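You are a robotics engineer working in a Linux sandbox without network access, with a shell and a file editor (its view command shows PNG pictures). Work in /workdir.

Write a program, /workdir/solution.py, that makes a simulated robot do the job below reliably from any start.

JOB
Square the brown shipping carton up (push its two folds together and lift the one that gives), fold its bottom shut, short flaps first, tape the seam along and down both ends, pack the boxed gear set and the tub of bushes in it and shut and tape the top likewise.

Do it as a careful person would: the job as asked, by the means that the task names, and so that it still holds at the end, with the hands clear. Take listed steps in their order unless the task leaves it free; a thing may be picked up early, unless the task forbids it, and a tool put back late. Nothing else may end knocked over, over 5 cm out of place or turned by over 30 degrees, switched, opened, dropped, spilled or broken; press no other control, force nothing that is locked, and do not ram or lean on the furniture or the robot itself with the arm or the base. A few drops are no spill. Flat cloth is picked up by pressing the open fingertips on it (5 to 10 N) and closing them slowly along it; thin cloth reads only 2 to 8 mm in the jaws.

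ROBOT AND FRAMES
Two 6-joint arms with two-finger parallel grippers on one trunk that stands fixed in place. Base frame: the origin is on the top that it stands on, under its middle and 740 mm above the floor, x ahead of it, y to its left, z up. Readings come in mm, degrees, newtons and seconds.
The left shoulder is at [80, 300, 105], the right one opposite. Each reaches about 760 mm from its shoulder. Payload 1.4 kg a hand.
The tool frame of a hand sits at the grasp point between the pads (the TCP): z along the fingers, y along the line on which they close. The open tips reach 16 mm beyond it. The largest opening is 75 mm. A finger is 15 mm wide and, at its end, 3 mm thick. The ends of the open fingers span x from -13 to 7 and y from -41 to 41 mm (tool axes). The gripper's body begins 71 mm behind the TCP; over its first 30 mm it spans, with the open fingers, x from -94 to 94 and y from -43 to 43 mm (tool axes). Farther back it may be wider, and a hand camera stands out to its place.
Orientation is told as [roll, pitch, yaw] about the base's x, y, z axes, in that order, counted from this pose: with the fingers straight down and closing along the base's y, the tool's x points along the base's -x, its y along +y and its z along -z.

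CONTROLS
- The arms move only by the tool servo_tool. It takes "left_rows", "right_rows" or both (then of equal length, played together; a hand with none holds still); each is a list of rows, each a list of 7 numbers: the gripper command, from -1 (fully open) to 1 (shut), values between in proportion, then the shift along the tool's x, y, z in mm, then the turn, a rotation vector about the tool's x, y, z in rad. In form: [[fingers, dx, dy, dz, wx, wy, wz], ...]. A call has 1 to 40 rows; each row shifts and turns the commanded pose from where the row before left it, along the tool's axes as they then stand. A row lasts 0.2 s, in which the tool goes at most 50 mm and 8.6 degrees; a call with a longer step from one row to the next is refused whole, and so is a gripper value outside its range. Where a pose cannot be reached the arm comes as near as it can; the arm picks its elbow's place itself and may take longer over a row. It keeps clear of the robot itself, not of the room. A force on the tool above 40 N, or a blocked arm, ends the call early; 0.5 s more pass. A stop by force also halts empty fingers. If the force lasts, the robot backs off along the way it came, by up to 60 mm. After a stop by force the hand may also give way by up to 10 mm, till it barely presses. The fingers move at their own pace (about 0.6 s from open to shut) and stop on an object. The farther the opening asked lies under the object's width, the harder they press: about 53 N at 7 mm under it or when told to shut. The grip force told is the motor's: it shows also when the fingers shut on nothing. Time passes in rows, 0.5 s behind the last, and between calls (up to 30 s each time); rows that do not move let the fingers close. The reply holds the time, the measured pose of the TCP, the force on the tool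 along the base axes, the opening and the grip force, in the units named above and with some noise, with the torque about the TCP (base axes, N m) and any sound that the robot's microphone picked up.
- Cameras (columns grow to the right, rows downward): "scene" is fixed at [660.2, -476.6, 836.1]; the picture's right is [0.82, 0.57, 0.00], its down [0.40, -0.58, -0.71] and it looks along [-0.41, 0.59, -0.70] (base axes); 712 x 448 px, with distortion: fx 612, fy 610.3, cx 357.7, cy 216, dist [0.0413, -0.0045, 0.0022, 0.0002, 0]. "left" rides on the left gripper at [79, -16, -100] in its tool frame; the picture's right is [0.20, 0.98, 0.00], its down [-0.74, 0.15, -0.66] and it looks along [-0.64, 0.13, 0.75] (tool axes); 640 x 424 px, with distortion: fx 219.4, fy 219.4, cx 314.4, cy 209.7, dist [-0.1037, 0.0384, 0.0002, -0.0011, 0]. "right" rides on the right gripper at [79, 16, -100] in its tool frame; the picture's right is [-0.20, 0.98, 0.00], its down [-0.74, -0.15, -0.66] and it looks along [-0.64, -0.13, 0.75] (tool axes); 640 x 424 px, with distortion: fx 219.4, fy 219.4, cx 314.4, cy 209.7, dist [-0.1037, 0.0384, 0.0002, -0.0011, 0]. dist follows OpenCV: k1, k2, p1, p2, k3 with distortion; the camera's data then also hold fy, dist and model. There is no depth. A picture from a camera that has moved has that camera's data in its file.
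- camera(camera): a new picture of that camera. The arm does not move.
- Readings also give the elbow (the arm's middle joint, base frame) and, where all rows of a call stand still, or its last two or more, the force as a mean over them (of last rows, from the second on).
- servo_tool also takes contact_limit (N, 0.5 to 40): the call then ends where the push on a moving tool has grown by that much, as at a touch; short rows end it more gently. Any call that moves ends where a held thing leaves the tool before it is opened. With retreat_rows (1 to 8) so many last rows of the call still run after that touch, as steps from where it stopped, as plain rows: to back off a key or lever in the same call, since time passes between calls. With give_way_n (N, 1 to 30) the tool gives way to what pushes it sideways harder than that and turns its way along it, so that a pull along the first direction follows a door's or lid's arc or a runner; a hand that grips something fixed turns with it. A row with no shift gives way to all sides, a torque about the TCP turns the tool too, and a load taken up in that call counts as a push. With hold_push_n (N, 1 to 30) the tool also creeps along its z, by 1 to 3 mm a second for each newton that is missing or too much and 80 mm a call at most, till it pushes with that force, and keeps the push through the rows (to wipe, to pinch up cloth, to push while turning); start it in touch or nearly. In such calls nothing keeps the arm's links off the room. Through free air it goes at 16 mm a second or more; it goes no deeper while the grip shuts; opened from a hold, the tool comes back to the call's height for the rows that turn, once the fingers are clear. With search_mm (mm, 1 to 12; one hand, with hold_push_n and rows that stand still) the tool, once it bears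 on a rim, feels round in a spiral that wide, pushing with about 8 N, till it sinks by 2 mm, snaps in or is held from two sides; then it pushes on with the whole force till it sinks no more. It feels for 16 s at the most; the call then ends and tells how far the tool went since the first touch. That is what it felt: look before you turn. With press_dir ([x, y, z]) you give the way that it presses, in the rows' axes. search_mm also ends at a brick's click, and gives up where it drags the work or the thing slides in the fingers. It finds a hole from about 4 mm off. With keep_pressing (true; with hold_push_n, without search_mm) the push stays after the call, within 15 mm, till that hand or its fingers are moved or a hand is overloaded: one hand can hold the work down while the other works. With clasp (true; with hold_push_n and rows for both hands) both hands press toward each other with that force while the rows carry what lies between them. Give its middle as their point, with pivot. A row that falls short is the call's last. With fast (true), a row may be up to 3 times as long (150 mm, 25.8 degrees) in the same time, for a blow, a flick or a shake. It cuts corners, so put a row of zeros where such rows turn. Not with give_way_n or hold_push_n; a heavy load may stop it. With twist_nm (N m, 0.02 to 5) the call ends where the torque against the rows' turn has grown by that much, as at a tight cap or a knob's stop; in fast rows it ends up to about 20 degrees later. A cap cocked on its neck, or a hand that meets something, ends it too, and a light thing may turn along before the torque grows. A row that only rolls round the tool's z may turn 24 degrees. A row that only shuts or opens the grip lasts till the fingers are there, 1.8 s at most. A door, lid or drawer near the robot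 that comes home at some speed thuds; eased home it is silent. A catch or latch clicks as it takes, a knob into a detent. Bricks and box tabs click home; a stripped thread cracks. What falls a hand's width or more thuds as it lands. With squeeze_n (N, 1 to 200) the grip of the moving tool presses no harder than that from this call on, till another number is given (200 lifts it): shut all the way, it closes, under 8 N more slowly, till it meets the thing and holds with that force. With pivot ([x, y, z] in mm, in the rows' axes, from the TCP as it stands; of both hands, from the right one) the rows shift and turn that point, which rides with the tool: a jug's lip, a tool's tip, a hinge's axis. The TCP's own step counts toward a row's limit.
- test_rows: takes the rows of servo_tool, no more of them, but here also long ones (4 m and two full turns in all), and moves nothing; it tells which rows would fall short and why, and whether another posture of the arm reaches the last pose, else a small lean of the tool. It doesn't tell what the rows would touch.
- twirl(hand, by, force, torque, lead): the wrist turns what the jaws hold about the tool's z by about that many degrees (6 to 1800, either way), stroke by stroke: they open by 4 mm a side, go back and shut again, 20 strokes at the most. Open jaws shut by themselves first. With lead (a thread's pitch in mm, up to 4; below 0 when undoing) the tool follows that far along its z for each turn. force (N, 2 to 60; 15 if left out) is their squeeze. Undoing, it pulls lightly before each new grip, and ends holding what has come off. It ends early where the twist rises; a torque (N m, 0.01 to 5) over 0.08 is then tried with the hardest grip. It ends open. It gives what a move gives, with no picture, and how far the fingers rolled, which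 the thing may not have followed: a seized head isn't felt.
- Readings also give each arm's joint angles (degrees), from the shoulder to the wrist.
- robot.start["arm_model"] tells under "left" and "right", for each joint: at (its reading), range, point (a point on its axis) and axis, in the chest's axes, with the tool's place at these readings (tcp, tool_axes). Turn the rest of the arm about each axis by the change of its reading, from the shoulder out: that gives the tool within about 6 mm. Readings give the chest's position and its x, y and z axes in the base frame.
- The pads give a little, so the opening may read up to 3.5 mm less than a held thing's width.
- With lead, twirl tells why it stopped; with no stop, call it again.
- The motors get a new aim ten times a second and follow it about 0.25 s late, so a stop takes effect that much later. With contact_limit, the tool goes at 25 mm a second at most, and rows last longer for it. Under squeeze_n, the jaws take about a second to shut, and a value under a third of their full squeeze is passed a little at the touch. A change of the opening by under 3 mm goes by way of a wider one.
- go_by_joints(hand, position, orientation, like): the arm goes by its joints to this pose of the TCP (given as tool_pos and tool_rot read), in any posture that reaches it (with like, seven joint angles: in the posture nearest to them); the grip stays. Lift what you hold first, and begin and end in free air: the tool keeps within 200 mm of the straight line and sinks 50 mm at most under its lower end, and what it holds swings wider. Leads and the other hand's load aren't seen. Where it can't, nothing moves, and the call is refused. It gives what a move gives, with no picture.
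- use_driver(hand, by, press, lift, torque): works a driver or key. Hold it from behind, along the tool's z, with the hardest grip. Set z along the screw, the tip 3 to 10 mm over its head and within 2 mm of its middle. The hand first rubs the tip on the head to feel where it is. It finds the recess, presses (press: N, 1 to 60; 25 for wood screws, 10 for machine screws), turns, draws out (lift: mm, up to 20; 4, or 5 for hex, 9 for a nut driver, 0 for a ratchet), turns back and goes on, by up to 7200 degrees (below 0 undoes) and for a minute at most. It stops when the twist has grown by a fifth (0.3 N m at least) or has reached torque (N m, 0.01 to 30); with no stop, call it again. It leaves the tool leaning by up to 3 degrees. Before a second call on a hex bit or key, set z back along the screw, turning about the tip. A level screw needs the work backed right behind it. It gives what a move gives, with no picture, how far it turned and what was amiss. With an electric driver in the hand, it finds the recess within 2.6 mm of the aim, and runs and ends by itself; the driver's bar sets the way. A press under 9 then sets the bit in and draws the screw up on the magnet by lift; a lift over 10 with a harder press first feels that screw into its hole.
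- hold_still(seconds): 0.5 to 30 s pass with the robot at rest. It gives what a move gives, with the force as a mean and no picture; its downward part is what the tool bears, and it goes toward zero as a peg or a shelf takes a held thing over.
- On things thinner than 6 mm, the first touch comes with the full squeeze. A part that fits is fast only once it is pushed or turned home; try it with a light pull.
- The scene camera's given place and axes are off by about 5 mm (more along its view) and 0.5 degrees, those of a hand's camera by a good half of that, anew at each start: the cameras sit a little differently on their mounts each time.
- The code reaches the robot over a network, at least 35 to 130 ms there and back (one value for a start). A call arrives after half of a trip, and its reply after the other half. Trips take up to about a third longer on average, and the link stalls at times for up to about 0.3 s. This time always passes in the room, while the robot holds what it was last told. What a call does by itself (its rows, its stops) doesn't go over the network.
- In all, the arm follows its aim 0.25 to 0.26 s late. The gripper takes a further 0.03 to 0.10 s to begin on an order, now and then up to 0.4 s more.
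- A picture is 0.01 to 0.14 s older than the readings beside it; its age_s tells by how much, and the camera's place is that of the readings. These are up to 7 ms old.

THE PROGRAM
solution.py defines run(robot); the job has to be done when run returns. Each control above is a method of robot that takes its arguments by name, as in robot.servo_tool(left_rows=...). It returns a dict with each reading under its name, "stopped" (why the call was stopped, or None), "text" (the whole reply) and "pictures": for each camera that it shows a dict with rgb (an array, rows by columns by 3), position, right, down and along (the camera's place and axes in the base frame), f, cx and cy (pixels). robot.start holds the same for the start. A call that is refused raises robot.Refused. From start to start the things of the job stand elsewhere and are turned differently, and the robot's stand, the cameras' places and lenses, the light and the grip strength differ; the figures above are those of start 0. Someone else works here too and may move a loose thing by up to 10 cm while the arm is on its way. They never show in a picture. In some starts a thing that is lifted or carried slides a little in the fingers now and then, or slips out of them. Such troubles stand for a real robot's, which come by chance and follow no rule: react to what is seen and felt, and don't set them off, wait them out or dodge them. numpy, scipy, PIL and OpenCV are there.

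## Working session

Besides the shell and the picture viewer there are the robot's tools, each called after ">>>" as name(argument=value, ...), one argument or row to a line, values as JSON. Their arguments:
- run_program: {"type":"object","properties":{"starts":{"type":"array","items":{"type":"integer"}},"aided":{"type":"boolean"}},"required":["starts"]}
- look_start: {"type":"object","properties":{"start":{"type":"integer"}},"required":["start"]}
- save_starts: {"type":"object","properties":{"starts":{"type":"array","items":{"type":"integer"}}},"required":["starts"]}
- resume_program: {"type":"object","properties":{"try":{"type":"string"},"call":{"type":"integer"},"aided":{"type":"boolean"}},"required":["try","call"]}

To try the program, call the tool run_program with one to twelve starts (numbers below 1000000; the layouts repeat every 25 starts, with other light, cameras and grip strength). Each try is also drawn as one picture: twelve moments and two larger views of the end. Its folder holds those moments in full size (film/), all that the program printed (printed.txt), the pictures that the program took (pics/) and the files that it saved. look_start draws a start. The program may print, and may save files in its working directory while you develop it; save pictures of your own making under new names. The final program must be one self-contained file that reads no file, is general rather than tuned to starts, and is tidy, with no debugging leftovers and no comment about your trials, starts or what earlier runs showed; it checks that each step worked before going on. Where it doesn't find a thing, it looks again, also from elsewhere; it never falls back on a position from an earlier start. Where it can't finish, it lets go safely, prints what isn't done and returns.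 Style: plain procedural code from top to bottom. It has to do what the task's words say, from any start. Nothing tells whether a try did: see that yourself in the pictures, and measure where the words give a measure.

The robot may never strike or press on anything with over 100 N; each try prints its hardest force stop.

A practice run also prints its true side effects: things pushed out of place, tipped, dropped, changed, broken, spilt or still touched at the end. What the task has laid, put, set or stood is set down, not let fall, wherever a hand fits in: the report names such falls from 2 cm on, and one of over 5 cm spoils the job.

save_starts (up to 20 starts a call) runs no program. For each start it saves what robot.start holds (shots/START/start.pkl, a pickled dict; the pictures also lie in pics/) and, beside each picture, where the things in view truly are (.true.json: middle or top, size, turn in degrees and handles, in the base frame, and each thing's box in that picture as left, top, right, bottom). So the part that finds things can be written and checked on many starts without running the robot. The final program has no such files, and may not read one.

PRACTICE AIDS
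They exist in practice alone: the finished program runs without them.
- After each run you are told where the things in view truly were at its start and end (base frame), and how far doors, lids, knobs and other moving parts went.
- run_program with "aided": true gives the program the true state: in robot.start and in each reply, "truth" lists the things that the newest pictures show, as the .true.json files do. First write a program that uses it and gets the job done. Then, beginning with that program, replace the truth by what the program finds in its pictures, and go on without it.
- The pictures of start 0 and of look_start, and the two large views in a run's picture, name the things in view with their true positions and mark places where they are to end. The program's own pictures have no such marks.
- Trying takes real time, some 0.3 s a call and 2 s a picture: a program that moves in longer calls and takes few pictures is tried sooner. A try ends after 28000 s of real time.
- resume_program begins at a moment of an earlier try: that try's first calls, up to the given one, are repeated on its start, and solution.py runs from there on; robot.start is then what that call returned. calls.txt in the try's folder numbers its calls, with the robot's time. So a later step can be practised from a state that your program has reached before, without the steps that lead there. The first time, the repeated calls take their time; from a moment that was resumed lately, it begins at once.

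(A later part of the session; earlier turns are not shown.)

>>> run_program(
  starts=[147,148,152,129,130,137,140,125,126,136,142,146],
)

```text
start 147: the program ran to its end; ended at 1536 s after 709 calls; force stops 0; side effects: none; picture: runs/100_start147/film.png
truly, at the start (base frame, mm): brown shipping carton middle [149.0, -34.0, 2.0], turned -113.0 degrees; boxed gear set middle [222.0, 213.0, 18.0], turned 153.0 degrees; brown shipping carton inside top [111.0, -17.0, 79.0], turned -113.0 degrees; tub of bushes middle [8.0, 124.0, 19.0], turned 116.0 degrees; red tape gun middle [290.0, -381.0, 29.0], turned -2.0 degrees; carton leaflet middle [441.0, 65.0, 133.0], turned -87.0 degrees; brown shipping carton back top flap middle [170.0, -206.0, 11.0], turned to 0.0 degrees (shut 90.0, open 0.0); brown shipping carton front top flap middle [229.0, -68.0, 2.0], turned to 0.0 degrees (shut 90.0, open 0.0); brown shipping carton left top flap middle [237.0, -39.0, 8.0], turned to 0.0 degrees (shut 90.0, open 0.0); brown shipping carton back wall middle [90.0, -172.0, 11.0], turned to 178.0 degrees (shut 90.0, open 0.0); brown shipping carton left wall middle [161.0, -6.0, 8.0], turned to 2.0 degrees (shut 90.0, open 0.0); brown shipping carton right wall middle [78.0, -199.0, 4.0], turned to 2.0 degrees (shut 90.0, open 0.0); brown shipping carton left bottom flap middle [85.0, 26.0, 8.0], turned to 0.0 degrees (shut 90.0, open 0.0); blue motor lead middle [149.0, 620.0, 3.0]; brown shipping carton front bottom flap middle [70.0, 0.0, 2.0], turned to 0.0 degrees (shut 90.0, open 0.0); brown shipping carton right bottom flap middle [3.0, -167.0, 4.0], turned to -0.0 degrees (shut 90.0, open 0.0)
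truly, at the end (base frame, mm): brown shipping carton middle [263.0, 88.0, 50.0], turned -135.0 degrees; brown shipping carton left wall middle [283.0, 216.0, 50.0], turned to 87.4 degrees (shut 90.0, open 0.0); brown shipping carton left top flap middle [257.0, 188.0, 94.0], turned to 90.0 degrees (shut 90.0, open 0.0); red tape gun middle [295.0, -383.0, 29.0], turned -2.0 degrees; brown shipping carton front top flap middle [236.0, 115.0, 98.0], turned to 90.3 degrees (shut 90.0, open 0.0); brown shipping carton back top flap middle [177.0, 166.0, 98.0], turned to 90.3 degrees (shut 90.0, open 0.0); carton leaflet middle [444.0, 66.0, 133.0], turned -88.0 degrees; brown shipping carton back wall middle [150.0, 193.0, 50.0], turned to 92.6 degrees (shut 90.0, open 0.0); brown shipping carton right top flap middle [157.0, 93.0, 94.0], turned to 90.0 degrees (shut 90.0, open 0.0); brown shipping carton right wall middle [130.0, 66.0, 50.0], turned to 87.4 degrees (shut 90.0, open 0.0); blue motor lead middle [149.0, 620.0, 3.0]
truly, parts that move: brown shipping carton back top flap turns from 90 (shut) to 0 (open) degrees: 0 at the start, 0 to 90.3 on the way, 90.3 at the end; brown shipping carton front top flap turns from 90 (shut) to 0 (open) degrees: 0 at the start, -1.2 to 90.3 on the way, 90.3 at the end; brown shipping carton left top flap turns from 90 (shut) to 0 (open) degrees: 0 at the start, 0 to 124 on the way, 90 at the end; brown shipping carton back wall turns from 90 (shut) to 0 (open) degrees: 178 at the start, 45 to 178 on the way, 92.6 at the end; brown shipping carton left wall turns from 90 (shut) to 0 (open) degrees: 2 at the start, 2 to 135 on the way, 87.4 at the end; brown shipping carton right wall turns from 90 (shut) to 0 (open) degrees: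 2 at the start, 2 to 135 on the way, 87.4 at the end; brown shipping carton left bottom flap turns from 90 (shut) to 0 (open) degrees: 0 at the start, -2.1 to 150.8 on the way, 89.7 at the end; brown shipping carton front bottom flap turns from 90 (shut) to 0 (open) degrees: 0 at the start, 0 to 90.4 on the way, 90 at the end

start 148: the program ran to its end; ended at 1351 s after 655 calls; force stops 0; side effects: none; picture: runs/100_start148/film.png
truly, at the start (base frame, mm): brown shipping carton middle [112.0, -65.0, 2.0], turned -93.0 degrees; boxed gear set middle [181.0, 119.0, 18.0], turned 98.0 degrees; brown shipping carton inside top [70.0, -62.0, 79.0], turned -93.0 degrees; tub of bushes middle [56.0, 149.0, 19.0], turned 144.0 degrees; carton leaflet middle [471.0, -228.0, 133.0], turned -83.0 degrees; brown shipping carton back top flap middle [190.0, -219.0, 11.0], turned to 0.0 degrees (shut 90.0, open 0.0); brown shipping carton back wall middle [104.0, -214.0, 11.0], turned to 178.0 degrees (shut 90.0, open 0.0); red tape gun middle [166.0, -533.0, 29.0], turned 21.0 degrees; brown shipping carton front top flap middle [199.0, -69.0, 2.0], turned to 0.0 degrees (shut 90.0, open 0.0); brown shipping carton left top flap middle [196.0, -39.0, 8.0], turned to 0.0 degrees (shut 90.0, open 0.0); brown shipping carton back bottom flap middle [18.0, -210.0, 11.0], turned to 0.0 degrees (shut 90.0, open 0.0); brown shipping carton left wall middle [114.0, -35.0, 8.0], turned to 2.0 degrees (shut 90.0, open 0.0); blue motor lead middle [149.0, 520.0, 3.0]; brown shipping carton front bottom flap middle [26.0, -60.0, 2.0], turned to 0.0 degrees (shut 90.0, open 0.0); brown shipping carton left bottom flap middle [32.0, -30.0, 8.0], turned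 to 0.0 degrees (shut 90.0, open 0.0)
truly, at the end (base frame, mm): brown shipping carton middle [297.0, 36.0, 50.0], turned -142.0 degrees; carton leaflet middle [471.0, -228.0, 133.0], turned -83.0 degrees; brown shipping carton left top flap middle [302.0, 135.0, 94.0], turned to 90.0 degrees (shut 90.0, open 0.0); brown shipping carton left wall middle [332.0, 160.0, 50.0], turned to 87.7 degrees (shut 90.0, open 0.0); brown shipping carton back top flap middle [221.0, 123.0, 98.0], turned to 90.3 degrees (shut 90.0, open 0.0); brown shipping carton back wall middle [198.0, 153.0, 50.0], turned to 92.3 degrees (shut 90.0, open 0.0); brown shipping carton front top flap middle [273.0, 66.0, 98.0], turned to 90.3 degrees (shut 90.0, open 0.0); brown shipping carton right top flap middle [192.0, 53.0, 94.0], turned to 90.0 degrees (shut 90.0, open 0.0); red tape gun middle [169.0, -539.0, 29.0], turned 21.0 degrees; blue motor lead middle [149.0, 520.0, 3.0]; brown shipping carton right wall middle [163.0, 29.0, 50.0], turned to 87.7 degrees (shut 90.0, open 0.0)
truly, parts that move: brown shipping carton back top flap turns from 90 (shut) to 0 (open) degrees: 0 at the start, -1.2 to 90.3 on the way, 90.3 at the end; brown shipping carton back wall turns from 90 (shut) to 0 (open) degrees: 178 at the start, 45 to 178 on the way, 92.3 at the end; brown shipping carton front top flap turns from 90 (shut) to 0 (open) degrees: 0 at the start, -0.1 to 90.3 on the way, 90.3 at the end; brown shipping carton left top flap turns from 90 (shut) to 0 (open) degrees: 0 at the start, 0 to 129.2 on the way, 90 at the end; brown shipping carton back bottom flap turns from 90 (shut) to 0 (open) degrees: 0 at the start, -1.5 to 90.4 on the way, 90 at the end; brown shipping carton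 left wall turns from 90 (shut) to 0 (open) degrees: 2 at the start, 2 to 135 on the way, 87.7 at the end; brown shipping carton front bottom flap turns from 90 (shut) to 0 (open) degrees: 0 at the start, -1.5 to 90.4 on the way, 90 at the end; brown shipping carton left bottom flap turns from 90 (shut) to 0 (open) degrees: 0 at the start, 0 to 150.3 on the way, 89.7 at the end

start 152: the program ran to its end; ended at 1177 s after 575 calls; force stops 0; side effects: none; picture: runs/100_start152/film.png
truly, at the start (base frame, mm): brown shipping carton middle [170.0, 108.0, 2.0], turned 93.0 degrees; boxed gear set middle [257.0, -143.0, 18.0], turned -126.0 degrees; brown shipping carton inside top [212.0, 110.0, 79.0], turned 93.0 degrees; tub of bushes middle [145.0, -113.0, 19.0], turned 88.0 degrees; brown shipping carton back bottom flap middle [250.0, 262.0, 11.0], turned to 0.0 degrees (shut 90.0, open 0.0); blue plug middle [325.0, -444.0, 7.0], turned -90.0 degrees; blue plug middle [325.0, -496.0, 7.0], turned -90.0 degrees; brown shipping carton front bottom flap middle [257.0, 112.0, 2.0], turned to 0.0 degrees (shut 90.0, open 0.0); brown shipping carton back wall middle [163.0, 258.0, 11.0], turned to 178.0 degrees (shut 90.0, open 0.0); brown shipping carton left bottom flap middle [254.0, 82.0, 8.0], turned to 0.0 degrees (shut 90.0, open 0.0); blue motor lead middle [201.0, -470.0, 3.0]; brown shipping carton left wall middle [172.0, 78.0, 8.0], turned to 2.0 degrees (shut 90.0, open 0.0); brown shipping carton back top flap middle [77.0, 254.0, 11.0], turned to 0.0 degrees (shut 90.0, open 0.0); red tape gun middle [129.0, 528.0, 29.0], turned -159.0 degrees; brown shipping carton front top flap middle [84.0, 104.0, 2.0], turned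 to 0.0 degrees (shut 90.0, open 0.0); brown shipping carton left top flap middle [89.0, 74.0, 8.0], turned to 0.0 degrees (shut 90.0, open 0.0)
truly, at the end (base frame, mm): brown shipping carton middle [190.0, 147.0, 50.0], turned 42.0 degrees; brown shipping carton right wall middle [322.0, 161.0, 50.0], turned to 89.4 degrees (shut 90.0, open 0.0); brown shipping carton right top flap middle [293.0, 135.0, 94.0], turned to 90.0 degrees (shut 90.0, open 0.0); blue plug middle [325.0, -444.0, 7.0], turned -90.0 degrees; brown shipping carton front top flap middle [216.0, 118.0, 98.0], turned to 90.1 degrees (shut 90.0, open 0.0); brown shipping carton back top flap middle [268.0, 61.0, 98.0], turned to 90.3 degrees (shut 90.0, open 0.0); blue plug middle [325.0, -496.0, 7.0], turned -90.0 degrees; brown shipping carton back wall middle [293.0, 33.0, 50.0], turned to 90.6 degrees (shut 90.0, open 0.0); blue motor lead middle [201.0, -470.0, 3.0]; brown shipping carton left top flap middle [190.0, 44.0, 94.0], turned to 90.0 degrees (shut 90.0, open 0.0); brown shipping carton left wall middle [162.0, 19.0, 50.0], turned to 89.4 degrees (shut 90.0, open 0.0); red tape gun middle [127.0, 529.0, 29.0], turned -158.0 degrees
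truly, parts that move: brown shipping carton back bottom flap turns from 90 (shut) to 0 (open) degrees: 0 at the start, -1.5 to 90.4 on the way, 90 at the end; brown shipping carton front bottom flap turns from 90 (shut) to 0 (open) degrees: 0 at the start, -1.1 to 90.4 on the way, 90 at the end; brown shipping carton back wall turns from 90 (shut) to 0 (open) degrees: 178 at the start, 45 to 178 on the way, 90.6 at the end; brown shipping carton left bottom flap turns from 90 (shut) to 0 (open) degrees: 0 at the start, 0 to 152.8 on the way, 89.7 at the end; brown shipping carton left wall turns from 90 (shut) to 0 (open) degrees: 2 at the start, 2 to 135 on the way, 89.4 at the end; brown shipping carton back top flap turns from 90 (shut) to 0 (open) degrees: 0 at the start, -1.1 to 90.3 on the way, 90.3 at the end; brown shipping carton front top flap turns from 90 (shut) to 0 (open) degrees: 0 at the start, -0.5 to 90.3 on the way, 90.1 at the end; brown shipping carton left top flap turns from 90 (shut) to 0 (open) degrees: 0 at the start, 0 to 128.8 on the way, 90 at the end

start 129: the program ran to its end; ended at 1331 s after 653 calls; force stops 0; side effects: none; picture: runs/100_start129/film.png
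truly, at the start (base frame, mm): boxed gear set middle [231.0, 242.0, 18.0], turned 177.0 degrees; brown shipping carton inside top [87.0, -96.0, 79.0], turned -88.0 degrees; tub of bushes middle [196.0, 110.0, 19.0], turned -18.0 degrees; brown shipping carton back top flap middle [221.0, -241.0, 11.0], turned to 0.0 degrees (shut 90.0, open 0.0); brown shipping carton right top flap middle [218.0, -271.0, 4.0], turned to -0.0 degrees (shut 90.0, open 0.0); red tape gun middle [238.0, -459.0, 29.0], turned 13.0 degrees; carton leaflet middle [507.0, -64.0, 133.0], turned -86.0 degrees; brown shipping carton right wall middle [136.0, -275.0, 4.0], turned to 2.0 degrees (shut 90.0, open 0.0); brown shipping carton back wall middle [135.0, -244.0, 11.0], turned to 178.0 degrees (shut 90.0, open 0.0); brown shipping carton left top flap middle [211.0, -61.0, 8.0], turned to 0.0 degrees (shut 90.0, open 0.0); blue motor lead middle [149.0, 520.0, 3.0]; brown shipping carton right bottom flap middle [54.0, -277.0, 4.0], turned to -0.0 degrees (shut 90.0, open 0.0); brown shipping carton back bottom flap middle [49.0, -247.0, 11.0], turned to 0.0 degrees (shut 90.0, open 0.0); brown shipping carton left wall middle [128.0, -64.0, 8.0], turned to 2.0 degrees (shut 90.0, open 0.0); brown shipping carton front bottom flap middle [43.0, -98.0, 2.0], turned to 0.0 degrees (shut 90.0, open 0.0); brown shipping carton left bottom flap middle [46.0, -67.0, 8.0], turned to 0.0 degrees (shut 90.0, open 0.0)
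truly, at the end (base frame, mm): brown shipping carton middle [305.0, 32.0, 50.0], turned -138.0 degrees; brown shipping carton left top flap middle [305.0, 137.0, 94.0], turned to 90.0 degrees (shut 90.0, open 0.0); brown shipping carton left wall middle [334.0, 162.0, 50.0], turned to 91.4 degrees (shut 90.0, open 0.0); brown shipping carton back top flap middle [230.0, 121.0, 98.0], turned to 90.2 degrees (shut 90.0, open 0.0); red tape gun middle [238.0, -459.0, 29.0], turned 13.0 degrees; brown shipping carton back wall middle [204.0, 149.0, 50.0], turned to 88.6 degrees (shut 90.0, open 0.0); brown shipping carton front top flap middle [279.0, 61.0, 98.0], turned to 90.3 degrees (shut 90.0, open 0.0); carton leaflet middle [507.0, -64.0, 133.0], turned -86.0 degrees; brown shipping carton right top flap middle [204.0, 44.0, 94.0], turned to 90.0 degrees (shut 90.0, open 0.0); blue motor lead middle [149.0, 520.0, 3.0]; brown shipping carton right wall middle [175.0, 19.0, 50.0], turned to 91.4 degrees (shut 90.0, open 0.0); blue plug middle [25.0, 494.0, 7.0], turned 90.0 degrees
truly, parts that move: brown shipping carton back top flap turns from 90 (shut) to 0 (open) degrees: 0 at the start, 0 to 90.2 on the way, 90.2 at the end; brown shipping carton right top flap turns from 90 (shut) to 0 (open) degrees: -0 at the start, -0 to 128.1 on the way, 90 at the end; brown shipping carton right wall turns from 90 (shut) to 0 (open) degrees: 2 at the start, 2 to 135 on the way, 91.4 at the end; brown shipping carton back wall turns from 90 (shut) to 0 (open) degrees: 178 at the start, 45 to 178 on the way, 88.6 at the end; brown shipping carton left top flap turns from 90 (shut) to 0 (open) degrees: 0 at the start, 0 to 129.1 on the way, 90 at the end; brown shipping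 carton right bottom flap turns from 90 (shut) to 0 (open) degrees: -0 at the start, -0 to 153.1 on the way, 89.7 at the end; brown shipping carton back bottom flap turns from 90 (shut) to 0 (open) degrees: 0 at the start, 0 to 90.4 on the way, 90 at the end; brown shipping carton left wall turns from 90 (shut) to 0 (open) degrees: 2 at the start, 2 to 135 on the way, 91.4 at the end

start 130: the program ran to its end; ended at 1537 s after 740 calls; force stops 0; side effects: none; picture: runs/100_start130/film.png
truly, at the start (base frame, mm): brown shipping carton middle [153.0, -117.0, 2.0], turned -109.0 degrees; boxed gear set middle [87.0, 91.0, 18.0], turned 99.0 degrees; brown shipping carton inside top [114.0, -103.0, 79.0], turned -109.0 degrees; tub of bushes middle [185.0, 147.0, 19.0], turned 144.0 degrees; brown shipping carton back top flap middle [187.0, -286.0, 11.0], turned to 0.0 degrees (shut 90.0, open 0.0); carton leaflet middle [447.0, -184.0, 133.0], turned -92.0 degrees; brown shipping carton front top flap middle [235.0, -144.0, 2.0], turned to 0.0 degrees (shut 90.0, open 0.0); brown shipping carton left top flap middle [241.0, -115.0, 8.0], turned to 0.0 degrees (shut 90.0, open 0.0); brown shipping carton back wall middle [105.0, -259.0, 11.0], turned to 178.0 degrees (shut 90.0, open 0.0); red tape gun middle [254.0, -521.0, 29.0], turned -8.0 degrees; brown shipping carton left wall middle [163.0, -88.0, 8.0], turned to 2.0 degrees (shut 90.0, open 0.0); brown shipping carton back bottom flap middle [24.0, -231.0, 11.0], turned to 0.0 degrees (shut 90.0, open 0.0); brown shipping carton right bottom flap middle [18.0, -261.0, 4.0], turned to -0.0 degrees (shut 90.0, open 0.0); brown shipping carton front bottom flap middle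 [72.0, -89.0, 2.0], turned to 0.0 degrees (shut 90.0, open 0.0); brown shipping carton left bottom flap middle [85.0, -62.0, 8.0], turned to 0.0 degrees (shut 90.0, open 0.0); blue motor lead middle [149.0, 520.0, 3.0]
truly, at the end (base frame, mm): brown shipping carton middle [316.0, 38.0, 50.0], turned -137.0 degrees; carton leaflet middle [454.0, -186.0, 133.0], turned -92.0 degrees; brown shipping carton left top flap middle [314.0, 143.0, 94.0], turned to 90.0 degrees (shut 90.0, open 0.0); brown shipping carton left wall middle [342.0, 168.0, 50.0], turned to 91.2 degrees (shut 90.0, open 0.0); brown shipping carton back top flap middle [239.0, 125.0, 98.0], turned to 90.0 degrees (shut 90.0, open 0.0); brown shipping carton back wall middle [213.0, 152.0, 50.0], turned to 88.8 degrees (shut 90.0, open 0.0); brown shipping carton front top flap middle [290.0, 66.0, 98.0], turned to 90.3 degrees (shut 90.0, open 0.0); red tape gun middle [266.0, -520.0, 29.0], turned -8.0 degrees; brown shipping carton right top flap middle [215.0, 48.0, 94.0], turned to 90.0 degrees (shut 90.0, open 0.0); brown shipping carton front bottom flap middle [290.0, 66.0, 2.0], turned to 90.0 degrees (shut 90.0, open 0.0); brown shipping carton right wall middle [186.0, 22.0, 50.0], turned to 91.2 degrees (shut 90.0, open 0.0); blue motor lead middle [149.0, 520.0, 3.0]
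truly, parts that move: brown shipping carton back top flap turns from 90 (shut) to 0 (open) degrees: 0 at the start, -1.7 to 90 on the way, 90 at the end; brown shipping carton front top flap turns from 90 (shut) to 0 (open) degrees: 0 at the start, -1 to 90.3 on the way, 90.3 at the end; brown shipping carton left top flap turns from 90 (shut) to 0 (open) degrees: 0 at the start, 0 to 127.8 on the way, 90 at the end; brown shipping carton back wall turns from 90 (shut) to 0 (open) degrees: 178 at the start, 45 to 178 on the way, 88.8 at the end; brown shipping carton left wall turns from 90 (shut) to 0 (open) degrees: 2 at the start, 2 to 135 on the way, 91.2 at the end; brown shipping carton back bottom flap turns from 90 (shut) to 0 (open) degrees: 0 at the start, 0 to 90.4 on the way, 90 at the end; brown shipping carton right bottom flap turns from 90 (shut) to 0 (open) degrees: -0 at the start, -0 to 153.5 on the way, 89.7 at the end; brown shipping carton front bottom flap turns from 90 (shut) to 0 (open) degrees: 0 at the start, 0 to 90.4 on the way, 90 at the end
Could not tape the bottom: the robot stopped short (left hand out of reach, approached as far as the arm can: row 15 (row 15: the arm can't take that pose from this posture; short by 19.0 mm and 4.0 degrees))

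start 137: the program ran to its end; ended at 1475 s after 745 calls; force stops 1, the hardest at 40 N; side effects: none; picture: runs/100_start137/film.png
truly, at the start (base frame, mm): brown shipping carton middle [124.0, -107.0, 2.0], turned -90.0 degrees; boxed gear set middle [111.0, 97.0, 18.0], turned 78.0 degrees; brown shipping carton inside top [82.0, -107.0, 79.0], turned -90.0 degrees; tub of bushes middle [216.0, 163.0, 19.0], turned -137.0 degrees; brown shipping carton back top flap middle [211.0, -256.0, 11.0], turned to 0.0 degrees (shut 90.0, open 0.0); carton leaflet middle [502.0, -91.0, 133.0], turned -93.0 degrees; brown shipping carton front top flap middle [210.0, -106.0, 2.0], turned to 0.0 degrees (shut 90.0, open 0.0); red tape gun middle [152.0, -465.0, 29.0], turned -4.0 degrees; brown shipping carton back wall middle [125.0, -257.0, 11.0], turned to 178.0 degrees (shut 90.0, open 0.0); brown shipping carton left top flap middle [206.0, -76.0, 8.0], turned to 0.0 degrees (shut 90.0, open 0.0); blue motor lead middle [149.0, 520.0, 3.0]; brown shipping carton left wall middle [124.0, -77.0, 8.0], turned to 2.0 degrees (shut 90.0, open 0.0); brown shipping carton back bottom flap middle [39.0, -257.0, 11.0], turned to 0.0 degrees (shut 90.0, open 0.0); brown shipping carton front bottom flap middle [38.0, -107.0, 2.0], turned to 0.0 degrees (shut 90.0, open 0.0); brown shipping carton left bottom flap middle [41.0, -77.0, 8.0], turned to 0.0 degrees (shut 90.0, open 0.0)
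truly, at the end (base frame, mm): brown shipping carton middle [293.0, 40.0, 50.0], turned -137.0 degrees; brown shipping carton left wall middle [322.0, 171.0, 50.0], turned to 92.1 degrees (shut 90.0, open 0.0); brown shipping carton left top flap middle [293.0, 146.0, 94.0], turned to 90.0 degrees (shut 90.0, open 0.0); brown shipping carton back top flap middle [219.0, 129.0, 98.0], turned to 90.3 degrees (shut 90.0, open 0.0); brown shipping carton back wall middle [193.0, 157.0, 50.0], turned to 87.9 degrees (shut 90.0, open 0.0); brown shipping carton front top flap middle [267.0, 68.0, 98.0], turned to 90.2 degrees (shut 90.0, open 0.0); carton leaflet middle [502.0, -91.0, 133.0], turned -93.0 degrees; red tape gun middle [154.0, -466.0, 29.0], turned -2.0 degrees; brown shipping carton right top flap middle [193.0, 51.0, 94.0], turned to 90.0 degrees (shut 90.0, open 0.0); brown shipping carton right wall middle [164.0, 26.0, 50.0], turned to 92.1 degrees (shut 90.0, open 0.0)
truly, parts that move: brown shipping carton back top flap turns from 90 (shut) to 0 (open) degrees: 0 at the start, -0.9 to 90.3 on the way, 90.3 at the end; brown shipping carton front top flap turns from 90 (shut) to 0 (open) degrees: 0 at the start, -0.1 to 90.3 on the way, 90.2 at the end; brown shipping carton back wall turns from 90 (shut) to 0 (open) degrees: 178 at the start, 45 to 178 on the way, 87.9 at the end; brown shipping carton left top flap turns from 90 (shut) to 0 (open) degrees: 0 at the start, 0 to 128.6 on the way, 90 at the end; brown shipping carton left wall turns from 90 (shut) to 0 (open) degrees: 2 at the start, 2 to 135 on the way, 92.1 at the end; brown shipping carton back bottom flap turns from 90 (shut) to 0 (open) degrees: 0 at the start, 0 to 90.4 on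 the way, 90 at the end; brown shipping carton front bottom flap turns from 90 (shut) to 0 (open) degrees: 0 at the start, 0 to 90.4 on the way, 90 at the end; brown shipping carton left bottom flap turns from 90 (shut) to 0 (open) degrees: 0 at the start, 0 to 150.4 on the way, 89.7 at the end
Could not clear the table's middle: the robot stopped short (stopped in row 7 (left hand): the held thing left the tool; the commanded pose is now the measured one)
Could not square the carton up: the robot stopped short (stopped in row 4 (left hand): the force on the tool passed its limit at 40 N (the readings are from after the stop); the commanded pose is now the measured one)

start 140: the program ran to its end; ended at 1443 s after 660 calls; force stops 0; side effects: none; picture: runs/100_start140/film.png
truly, at the start (base frame, mm): brown shipping carton middle [167.0, -126.0, 2.0], turned -73.0 degrees; boxed gear set middle [43.0, 131.0, 18.0], turned 135.0 degrees; brown shipping carton inside top [126.0, -138.0, 79.0], turned -73.0 degrees; tub of bushes middle [209.0, 141.0, 19.0], turned -153.0 degrees; brown shipping carton back top flap middle [293.0, -243.0, 11.0], turned to 0.0 degrees (shut 90.0, open 0.0); brown shipping carton back wall middle [211.0, -269.0, 11.0], turned to 178.0 degrees (shut 90.0, open 0.0); carton leaflet middle [482.0, -238.0, 133.0], turned -96.0 degrees; brown shipping carton back bottom flap middle [128.0, -294.0, 11.0], turned to 0.0 degrees (shut 90.0, open 0.0); brown shipping carton front top flap middle [249.0, -100.0, 2.0], turned to 0.0 degrees (shut 90.0, open 0.0); brown shipping carton left top flap middle [237.0, -73.0, 8.0], turned to 0.0 degrees (shut 90.0, open 0.0); brown shipping carton left wall middle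 [158.0, -97.0, 8.0], turned to 2.0 degrees (shut 90.0, open 0.0); red tape gun middle [133.0, -522.0, 29.0], turned 17.0 degrees; brown shipping carton front bottom flap middle [84.0, -151.0, 2.0], turned to 0.0 degrees (shut 90.0, open 0.0); brown shipping carton left bottom flap middle [79.0, -121.0, 8.0], turned to 0.0 degrees (shut 90.0, open 0.0); blue motor lead middle [149.0, 520.0, 3.0]; blue plug middle [25.0, 494.0, 7.0], turned 90.0 degrees
truly, at the end (base frame, mm): brown shipping carton middle [307.0, 37.0, 50.0], turned -137.0 degrees; carton leaflet middle [482.0, -238.0, 133.0], turned -96.0 degrees; brown shipping carton left top flap middle [306.0, 142.0, 94.0], turned to 90.0 degrees (shut 90.0, open 0.0); brown shipping carton left wall middle [334.0, 167.0, 50.0], turned to 91.6 degrees (shut 90.0, open 0.0); brown shipping carton back top flap middle [231.0, 124.0, 98.0], turned to 90.3 degrees (shut 90.0, open 0.0); brown shipping carton back wall middle [206.0, 152.0, 50.0], turned to 88.4 degrees (shut 90.0, open 0.0); brown shipping carton front top flap middle [281.0, 65.0, 98.0], turned to 90.3 degrees (shut 90.0, open 0.0); brown shipping carton right top flap middle [206.0, 47.0, 94.0], turned to 90.0 degrees (shut 90.0, open 0.0); red tape gun middle [134.0, -527.0, 29.0], turned 16.0 degrees; blue motor lead middle [149.0, 520.0, 3.0]; brown shipping carton right wall middle [178.0, 22.0, 50.0], turned to 91.6 degrees (shut 90.0, open 0.0); blue plug middle [25.0, 494.0, 7.0], turned 90.0 degrees
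truly, parts that move: brown shipping carton back top flap turns from 90 (shut) to 0 (open) degrees: 0 at the start, -0.2 to 90.3 on the way, 90.3 at the end; brown shipping carton back wall turns from 90 (shut) to 0 (open) degrees: 178 at the start, 45 to 178 on the way, 88.4 at the end; brown shipping carton back bottom flap turns from 90 (shut) to 0 (open) degrees: 0 at the start, -1.5 to 90.3 on the way, 90 at the end; brown shipping carton front top flap turns from 90 (shut) to 0 (open) degrees: 0 at the start, -0.5 to 90.3 on the way, 90.3 at the end; brown shipping carton left top flap turns from 90 (shut) to 0 (open) degrees: 0 at the start, 0 to 129.5 on the way, 90 at the end; brown shipping carton left wall turns from 90 (shut) to 0 (open) degrees: 2 at the start, 2 to 135 on the way, 91.6 at the end; brown shipping carton front bottom flap turns from 90 (shut) to 0 (open) degrees: 0 at the start, -1.5 to 90.3 on the way, 90 at the end; brown shipping carton left bottom flap turns from 90 (shut) to 0 (open) degrees: 0 at the start, 0 to 149 on the way, 89.7 at the end

start 125: the program ran to its end; ended at 1183 s after 581 calls; force stops 0; side effects: none; picture: runs/100_start125/film.png
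truly, at the start (base frame, mm): brown shipping carton middle [159.0, 55.0, 2.0], turned 87.0 degrees; boxed gear set middle [335.0, -72.0, 18.0], turned 81.0 degrees; brown shipping carton inside top [202.0, 53.0, 79.0], turned 87.0 degrees; tub of bushes middle [186.0, -133.0, 19.0], turned 52.0 degrees; brown shipping carton back bottom flap middle [253.0, 201.0, 11.0], turned to 0.0 degrees (shut 90.0, open 0.0); blue plug middle [325.0, -444.0, 7.0], turned -90.0 degrees; blue plug middle [325.0, -496.0, 7.0], turned -90.0 degrees; brown shipping carton back wall middle [166.0, 205.0, 11.0], turned to 178.0 degrees (shut 90.0, open 0.0); blue motor lead middle [201.0, -470.0, 3.0]; brown shipping carton front bottom flap middle [246.0, 51.0, 2.0], turned to 0.0 degrees (shut 90.0, open 0.0); brown shipping carton left bottom flap middle [240.0, 21.0, 8.0], turned to 0.0 degrees (shut 90.0, open 0.0); brown shipping carton back top flap middle [80.0, 209.0, 11.0], turned to 0.0 degrees (shut 90.0, open 0.0); red tape gun middle [125.0, 496.0, 29.0], turned -158.0 degrees; brown shipping carton left wall middle [158.0, 25.0, 8.0], turned to 2.0 degrees (shut 90.0, open 0.0); brown shipping carton front top flap middle [73.0, 59.0, 2.0], turned to 0.0 degrees (shut 90.0, open 0.0); brown shipping carton left top flap middle [76.0, 29.0, 8.0], turned to 0.0 degrees (shut 90.0, open 0.0)
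truly, at the end (base frame, mm): brown shipping carton middle [198.0, 152.0, 50.0], turned 43.0 degrees; brown shipping carton right top flap middle [297.0, 142.0, 94.0], turned to 90.0 degrees (shut 90.0, open 0.0); brown shipping carton right wall middle [326.0, 166.0, 50.0], turned to 92.3 degrees (shut 90.0, open 0.0); brown shipping carton front top flap middle [224.0, 124.0, 98.0], turned to 90.0 degrees (shut 90.0, open 0.0); blue plug middle [325.0, -444.0, 7.0], turned -90.0 degrees; brown shipping carton back top flap middle [271.0, 63.0, 98.0], turned to 90.3 degrees (shut 90.0, open 0.0); blue plug middle [325.0, -496.0, 7.0], turned -90.0 degrees; brown shipping carton back wall middle [297.0, 35.0, 50.0], turned to 87.7 degrees (shut 90.0, open 0.0); blue motor lead middle [201.0, -470.0, 3.0]; brown shipping carton left top flap middle [198.0, 46.0, 94.0], turned to 90.0 degrees (shut 90.0, open 0.0); red tape gun middle [120.0, 501.0, 29.0], turned -158.0 degrees; brown shipping carton left wall middle [169.0, 21.0, 50.0], turned to 92.3 degrees (shut 90.0, open 0.0)
truly, parts that move: brown shipping carton back bottom flap turns from 90 (shut) to 0 (open) degrees: 0 at the start, -1.5 to 90.4 on the way, 90 at the end; brown shipping carton back wall turns from 90 (shut) to 0 (open) degrees: 178 at the start, 45 to 178 on the way, 87.7 at the end; brown shipping carton front bottom flap turns from 90 (shut) to 0 (open) degrees: 0 at the start, -1.5 to 90.4 on the way, 90 at the end; brown shipping carton left bottom flap turns from 90 (shut) to 0 (open) degrees: 0 at the start, 0 to 152.6 on the way, 89.7 at the end; brown shipping carton back top flap turns from 90 (shut) to 0 (open) degrees: 0 at the start, -2.5 to 90.3 on the way, 90.3 at the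 end; brown shipping carton left wall turns from 90 (shut) to 0 (open) degrees: 2 at the start, 2 to 135 on the way, 92.3 at the end; brown shipping carton front top flap turns from 90 (shut) to 0 (open) degrees: 0 at the start, 0 to 90.3 on the way, 90 at the end; brown shipping carton left top flap turns from 90 (shut) to 0 (open) degrees: 0 at the start, 0 to 128.9 on the way, 90 at the end

start 126: the program ran to its end; ended at 1165 s after 570 calls; force stops 0; side effects: none; picture: runs/100_start126/film.png
truly, at the start (base frame, mm): brown shipping carton middle [219.0, 89.0, 2.0], turned 84.0 degrees; boxed gear set middle [315.0, -166.0, 18.0], turned -68.0 degrees; brown shipping carton inside top [261.0, 84.0, 79.0], turned 84.0 degrees; tub of bushes middle [173.0, -105.0, 19.0], turned 152.0 degrees; brown shipping carton back bottom flap middle [322.0, 229.0, 11.0], turned to 0.0 degrees (shut 90.0, open 0.0); brown shipping carton back wall middle [236.0, 238.0, 11.0], turned to 178.0 degrees (shut 90.0, open 0.0); blue plug middle [325.0, -444.0, 7.0], turned -90.0 degrees; blue plug middle [325.0, -496.0, 7.0], turned -90.0 degrees; brown shipping carton front bottom flap middle [305.0, 80.0, 2.0], turned to 0.0 degrees (shut 90.0, open 0.0); brown shipping carton back top flap middle [150.0, 247.0, 11.0], turned to 0.0 degrees (shut 90.0, open 0.0); brown shipping carton left bottom flap middle [298.0, 50.0, 8.0], turned to 0.0 degrees (shut 90.0, open 0.0); blue motor lead middle [201.0, -470.0, 3.0]; brown shipping carton left wall middle [216.0, 59.0, 8.0], turned to 2.0 degrees (shut 90.0, open 0.0); brown shipping carton front top flap middle [133.0, 99.0, 2.0], turned to 0.0 degrees (shut 90.0, open 0.0); red tape gun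 middle [186.0, 541.0, 29.0], turned -170.0 degrees; brown shipping carton left top flap middle [134.0, 68.0, 8.0], turned to 0.0 degrees (shut 90.0, open 0.0)
truly, at the end (base frame, mm): brown shipping carton middle [175.0, 153.0, 50.0], turned 40.0 degrees; brown shipping carton right top flap middle [281.0, 139.0, 94.0], turned to 90.0 degrees (shut 90.0, open 0.0); brown shipping carton right wall middle [309.0, 164.0, 50.0], turned to 87.4 degrees (shut 90.0, open 0.0); blue plug middle [325.0, -444.0, 7.0], turned -90.0 degrees; brown shipping carton front top flap middle [200.0, 124.0, 98.0], turned to 90.3 degrees (shut 90.0, open 0.0); brown shipping carton back top flap middle [254.0, 69.0, 98.0], turned to 90.3 degrees (shut 90.0, open 0.0); blue plug middle [325.0, -496.0, 7.0], turned -90.0 degrees; blue motor lead middle [201.0, -470.0, 3.0]; brown shipping carton back wall middle [278.0, 39.0, 50.0], turned to 92.6 degrees (shut 90.0, open 0.0); brown shipping carton left top flap middle [173.0, 54.0, 94.0], turned to 90.0 degrees (shut 90.0, open 0.0); red tape gun middle [185.0, 541.0, 29.0], turned -170.0 degrees; brown shipping carton left wall middle [145.0, 28.0, 50.0], turned to 87.4 degrees (shut 90.0, open 0.0)
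truly, parts that move: brown shipping carton back bottom flap turns from 90 (shut) to 0 (open) degrees: 0 at the start, -1.5 to 90.3 on the way, 90 at the end; brown shipping carton back wall turns from 90 (shut) to 0 (open) degrees: 178 at the start, 45 to 178 on the way, 92.6 at the end; brown shipping carton front bottom flap turns from 90 (shut) to 0 (open) degrees: 0 at the start, -1.5 to 90.4 on the way, 90 at the end; brown shipping carton back top flap turns from 90 (shut) to 0 (open) degrees: 0 at the start, -2.9 to 90.3 on the way, 90.3 at the end; brown shipping carton left bottom flap turns from 90 (shut) to 0 (open) degrees: 0 at the start, 0 to 151.3 on the way, 89.7 at the end; brown shipping carton left wall turns from 90 (shut) to 0 (open) degrees: 2 at the start, 2 to 135 on the way, 87.4 at the end; brown shipping carton front top flap turns from 90 (shut) to 0 (open) degrees: 0 at the start, -0.6 to 90.3 on the way, 90.3 at the end; brown shipping carton left top flap turns from 90 (shut) to 0 (open) degrees: 0 at the start, 0 to 128.9 on the way, 90 at the end

start 136: the program ran to its end; ended at 1253 s after 605 calls; force stops 0; side effects: none; picture: runs/100_start136/film.png
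truly, at the start (base frame, mm): brown shipping carton middle [215.0, 140.0, 2.0], turned 90.0 degrees; boxed gear set middle [336.0, -91.0, 18.0], turned -10.0 degrees; brown shipping carton inside top [257.0, 140.0, 79.0], turned 90.0 degrees; tub of bushes middle [318.0, -173.0, 19.0], turned 11.0 degrees; brown shipping carton back bottom flap middle [301.0, 290.0, 11.0], turned to 0.0 degrees (shut 90.0, open 0.0); blue plug middle [325.0, -444.0, 7.0], turned -90.0 degrees; brown shipping carton back wall middle [215.0, 290.0, 11.0], turned to 178.0 degrees (shut 90.0, open 0.0); brown shipping carton front bottom flap middle [301.0, 140.0, 2.0], turned to 0.0 degrees (shut 90.0, open 0.0); brown shipping carton left bottom flap middle [297.0, 110.0, 8.0], turned to 0.0 degrees (shut 90.0, open 0.0); blue plug middle [325.0, -496.0, 7.0], turned -90.0 degrees; brown shipping carton left wall middle [215.0, 110.0, 8.0], turned to 2.0 degrees (shut 90.0, open 0.0); brown shipping carton back top flap middle [129.0, 290.0, 11.0], turned to 0.0 degrees (shut 90.0, open 0.0); blue motor lead middle [201.0, -470.0, 3.0]; brown shipping carton front top flap middle [129.0, 140.0, 2.0], turned to 0.0 degrees (shut 90.0, open 0.0); brown shipping carton left top flap middle [133.0, 110.0, 8.0], turned to 0.0 degrees (shut 90.0, open 0.0); red tape gun middle [186.0, 541.0, 29.0], turned -170.0 degrees
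truly, at the end (base frame, mm): brown shipping carton middle [178.0, 159.0, 50.0], turned 45.0 degrees; brown shipping carton right top flap middle [278.0, 153.0, 94.0], turned to 90.0 degrees (shut 90.0, open 0.0); brown shipping carton right wall middle [306.0, 179.0, 50.0], turned to 92.3 degrees (shut 90.0, open 0.0); blue plug middle [325.0, -444.0, 7.0], turned -90.0 degrees; brown shipping carton front top flap middle [205.0, 133.0, 98.0], turned to 90.2 degrees (shut 90.0, open 0.0); brown shipping carton back top flap middle [255.0, 74.0, 98.0], turned to 90.3 degrees (shut 90.0, open 0.0); blue plug middle [325.0, -496.0, 7.0], turned -90.0 degrees; blue motor lead middle [201.0, -470.0, 3.0]; brown shipping carton back wall middle [282.0, 47.0, 50.0], turned to 87.7 degrees (shut 90.0, open 0.0); brown shipping carton left top flap middle [183.0, 53.0, 94.0], turned to 90.0 degrees (shut 90.0, open 0.0); red tape gun middle [183.0, 546.0, 29.0], turned -170.0 degrees; brown shipping carton left wall middle [155.0, 27.0, 50.0], turned to 92.3 degrees (shut 90.0, open 0.0)
truly, parts that move: brown shipping carton back bottom flap turns from 90 (shut) to 0 (open) degrees: 0 at the start, 0 to 90.4 on the way, 90 at the end; brown shipping carton back wall turns from 90 (shut) to 0 (open) degrees: 178 at the start, 45 to 178 on the way, 87.7 at the end; brown shipping carton front bottom flap turns from 90 (shut) to 0 (open) degrees: 0 at the start, 0 to 90.4 on the way, 90 at the end; brown shipping carton left bottom flap turns from 90 (shut) to 0 (open) degrees: 0 at the start, 0 to 153.6 on the way, 89.7 at the end; brown shipping carton left wall turns from 90 (shut) to 0 (open) degrees: 2 at the start, 2 to 135 on the way, 92.3 at the end; brown shipping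 carton back top flap turns from 90 (shut) to 0 (open) degrees: 0 at the start, -2.8 to 90.3 on the way, 90.3 at the end; brown shipping carton front top flap turns from 90 (shut) to 0 (open) degrees: 0 at the start, 0 to 90.3 on the way, 90.2 at the end; brown shipping carton left top flap turns from 90 (shut) to 0 (open) degrees: 0 at the start, 0 to 128.9 on the way, 90 at the end

start 142: the program ran to its end; ended at 1264 s after 594 calls; force stops 0; side effects: none; picture: runs/100_start142/film.png
truly, at the start (base frame, mm): brown shipping carton middle [171.0, 167.0, 2.0], turned 89.0 degrees; boxed gear set middle [181.0, -52.0, 18.0], turned -67.0 degrees; brown shipping carton inside top [213.0, 166.0, 79.0], turned 89.0 degrees; tub of bushes middle [62.0, -145.0, 19.0], turned 7.0 degrees; brown shipping carton back bottom flap middle [261.0, 315.0, 11.0], turned to 0.0 degrees (shut 90.0, open 0.0); brown shipping carton front bottom flap middle [257.0, 165.0, 2.0], turned to 0.0 degrees (shut 90.0, open 0.0); brown shipping carton left bottom flap middle [252.0, 135.0, 8.0], turned to 0.0 degrees (shut 90.0, open 0.0); brown shipping carton back wall middle [174.0, 317.0, 11.0], turned to 178.0 degrees (shut 90.0, open 0.0); blue plug middle [225.0, -444.0, 7.0], turned -90.0 degrees; blue plug middle [225.0, -496.0, 7.0], turned -90.0 degrees; brown shipping carton left wall middle [170.0, 137.0, 8.0], turned to 2.0 degrees (shut 90.0, open 0.0); brown shipping carton back top flap middle [88.0, 319.0, 11.0], turned to 0.0 degrees (shut 90.0, open 0.0); brown shipping carton front top flap middle [84.0, 169.0, 2.0], turned to 0.0 degrees (shut 90.0, open 0.0); brown shipping carton left top flap middle [87.0, 139.0, 8.0], turned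 to 0.0 degrees (shut 90.0, open 0.0)
truly, at the end (base frame, mm): brown shipping carton middle [175.0, 171.0, 50.0], turned 39.0 degrees; brown shipping carton right top flap middle [280.0, 156.0, 94.0], turned to 90.0 degrees (shut 90.0, open 0.0); brown shipping carton right wall middle [309.0, 181.0, 50.0], turned to 87.6 degrees (shut 90.0, open 0.0); brown shipping carton front top flap middle [199.0, 141.0, 98.0], turned to 90.3 degrees (shut 90.0, open 0.0); brown shipping carton back top flap middle [252.0, 85.0, 98.0], turned to 90.2 degrees (shut 90.0, open 0.0); brown shipping carton back wall middle [277.0, 56.0, 50.0], turned to 92.4 degrees (shut 90.0, open 0.0); blue plug middle [225.0, -496.0, 7.0], turned -90.0 degrees; brown shipping carton left top flap middle [172.0, 71.0, 94.0], turned to 90.0 degrees (shut 90.0, open 0.0); brown shipping carton left wall middle [143.0, 46.0, 50.0], turned to 87.6 degrees (shut 90.0, open 0.0); red tape gun middle [28.0, 517.0, 29.0], turned -171.0 degrees
truly, parts that move: brown shipping carton back bottom flap turns from 90 (shut) to 0 (open) degrees: 0 at the start, -1.5 to 90.4 on the way, 90 at the end; brown shipping carton front bottom flap turns from 90 (shut) to 0 (open) degrees: 0 at the start, -1.5 to 90.4 on the way, 90 at the end; brown shipping carton left bottom flap turns from 90 (shut) to 0 (open) degrees: 0 at the start, 0 to 153 on the way, 89.7 at the end; brown shipping carton back wall turns from 90 (shut) to 0 (open) degrees: 178 at the start, 45 to 178 on the way, 92.4 at the end; brown shipping carton left wall turns from 90 (shut) to 0 (open) degrees: 2 at the start, 2 to 135 on the way, 87.6 at the end; brown shipping carton back top flap turns from 90 (shut) to 0 (open) degrees: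 0 at the start, -1.2 to 90.3 on the way, 90.2 at the end; brown shipping carton front top flap turns from 90 (shut) to 0 (open) degrees: 0 at the start, 0 to 90.3 on the way, 90.3 at the end; brown shipping carton left top flap turns from 90 (shut) to 0 (open) degrees: 0 at the start, 0 to 128.8 on the way, 90 at the end

start 146: the program ran to its end; ended at 1246 s after 594 calls; force stops 0; side effects: none; picture: runs/100_start146/film.png
truly, at the start (base frame, mm): brown shipping carton middle [185.0, 135.0, 2.0], turned 67.0 degrees; boxed gear set middle [170.0, -103.0, 18.0], turned -115.0 degrees; brown shipping carton inside top [224.0, 119.0, 79.0], turned 67.0 degrees; tub of bushes middle [239.0, -238.0, 19.0], turned 83.0 degrees; brown shipping carton back bottom flap middle [323.0, 240.0, 11.0], turned to 0.0 degrees (shut 90.0, open 0.0); brown shipping carton back wall middle [243.0, 273.0, 11.0], turned to 178.0 degrees (shut 90.0, open 0.0); brown shipping carton back top flap middle [163.0, 307.0, 11.0], turned to 0.0 degrees (shut 90.0, open 0.0); blue plug middle [275.0, -494.0, 7.0], turned -90.0 degrees; brown shipping carton front bottom flap middle [265.0, 102.0, 2.0], turned to 0.0 degrees (shut 90.0, open 0.0); brown shipping carton left bottom flap middle [250.0, 75.0, 8.0], turned to 0.0 degrees (shut 90.0, open 0.0); blue plug middle [275.0, -546.0, 7.0], turned -90.0 degrees; brown shipping carton left wall middle [174.0, 107.0, 8.0], turned to 2.0 degrees (shut 90.0, open 0.0); brown shipping carton front top flap middle [106.0, 168.0, 2.0], turned to 0.0 degrees (shut 90.0, open 0.0); red tape gun middle [159.0, 515.0, 29.0], turned -179.0 degrees; blue motor lead middle [151.0, -520.0, 3.0]; brown shipping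 carton left top flap middle [98.0, 139.0, 8.0], turned to 0.0 degrees (shut 90.0, open 0.0)
truly, at the end (base frame, mm): brown shipping carton middle [190.0, 152.0, 50.0], turned 41.0 degrees; brown shipping carton right top flap middle [290.0, 138.0, 94.0], turned to 90.0 degrees (shut 90.0, open 0.0); brown shipping carton right wall middle [319.0, 162.0, 50.0], turned to 91.7 degrees (shut 90.0, open 0.0); brown shipping carton front top flap middle [215.0, 123.0, 98.0], turned to 90.3 degrees (shut 90.0, open 0.0); brown shipping carton back top flap middle [262.0, 61.0, 98.0], turned to 90.3 degrees (shut 90.0, open 0.0); blue plug middle [275.0, -494.0, 7.0], turned -90.0 degrees; brown shipping carton back wall middle [287.0, 32.0, 50.0], turned to 88.3 degrees (shut 90.0, open 0.0); brown shipping carton left top flap middle [187.0, 46.0, 94.0], turned to 90.0 degrees (shut 90.0, open 0.0); blue plug middle [275.0, -546.0, 7.0], turned -90.0 degrees; red tape gun middle [153.0, 517.0, 29.0], turned -179.0 degrees; blue motor lead middle [151.0, -520.0, 3.0]; brown shipping carton left wall middle [157.0, 22.0, 50.0], turned to 91.7 degrees (shut 90.0, open 0.0)
truly, parts that move: brown shipping carton back bottom flap turns from 90 (shut) to 0 (open) degrees: 0 at the start, -1.5 to 90.3 on the way, 90 at the end; brown shipping carton back wall turns from 90 (shut) to 0 (open) degrees: 178 at the start, 45 to 178 on the way, 88.3 at the end; brown shipping carton back top flap turns from 90 (shut) to 0 (open) degrees: 0 at the start, -1.4 to 90.3 on the way, 90.3 at the end; brown shipping carton front bottom flap turns from 90 (shut) to 0 (open) degrees: 0 at the start, -1.3 to 90.4 on the way, 90 at the end; brown shipping carton left bottom flap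 turns from 90 (shut) to 0 (open) degrees: 0 at the start, 0 to 153.2 on the way, 89.7 at the end; brown shipping carton left wall turns from 90 (shut) to 0 (open) degrees: 2 at the start, 2 to 135 on the way, 91.7 at the end; brown shipping carton front top flap turns from 90 (shut) to 0 (open) degrees: 0 at the start, -0.3 to 90.3 on the way, 90.3 at the end; brown shipping carton left top flap turns from 90 (shut) to 0 (open) degrees: 0 at the start, 0 to 128.9 on the way, 90 at the end
```

```bash
cd /workdir; cat ver.py; python3 ver.py 100 147 148 152 129 130 137; cp v/a.png v/a1.png; python3 ver.py 100 140 125 126 136 142 146; cp v/a.png v/a2.png
```

```text
# ver.py RUN starts... : tape pictures (near end and seam, far end) for bottom and top, and the goods inside
from tools import *
import sys
def crop(p,c,r,size):
    u=proj(p,np.array(c,float)); k=size/2/(r*p['f']/np.linalg.norm(p['position']-c))
    u=np.clip(u,size/2/k*0.8,np.array(p['rgb'].shape[1::-1])-size/2/k*0.8)
    return cv2.warpAffine(p['rgb'],np.array([[k,0,size/2-k*u[0]],[0,k,size/2-k*u[1]]]),(size,size),flags=cv2.INTER_CUBIC)
def pics(run):
    return sorted([(int(os.path.basename(f).split('_')[0]),os.path.basename(f).split('_')[1][0],f) for f in glob.glob(f'runs/{run}/pics/*.png')])
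if __name__=='__main__':
  ims=[];labs=[]
  for s in sys.argv[2:]:
    P=pics(f'{sys.argv[1]}_start{s}')+[(9999,'x','')]
    lone=[i for i in range(30,len(P)-1) if P[i+1][0]>P[i][0]+1 and P[i-1][0]<P[i][0]-1]
    far=[i for i in lone if ''.join(p[1] for p in P[i-3:i+1])=='slrl' and P[i][0]-P[i-1][0]<=4]
    goods=[i for i in lone if i not in far]
    bot=[i for i in far if i<goods[0]]
    print(s,[P[i][0] for i in far],[P[i][0] for i in goods])
    for i,z,r in ((bot[-1]-1,150,190),(bot[-1],150,190),(goods[-1],40,200),(far[-1]-1,70,190),(far[-1],70,190)):
        c=[205,145,z] if int(s)%25 in (22,5) and z!=40 else [245,95,z]
        ims.append(crop(load(P[i][2]),c,r,250)); labs.append(f'{s} {P[i][0]}{P[i][1]}')
  sheet(ims,5,labels=labs)
147 [392, 722] [494, 530]
148 [382, 665] [485, 512]
152 [350, 609] [434, 464]
129 [358, 661] [472, 509]
130 [429, 751] [532, 561]
137 [407, 752] [523, 561]
140 [356, 674] [476, 506]
125 [341, 616] [454, 489]
126 [352, 606] [433, 468]
136 [364, 642] [458, 492]
142 [369, 631] [450, 488]
146 [357, 630] [454, 490]
```

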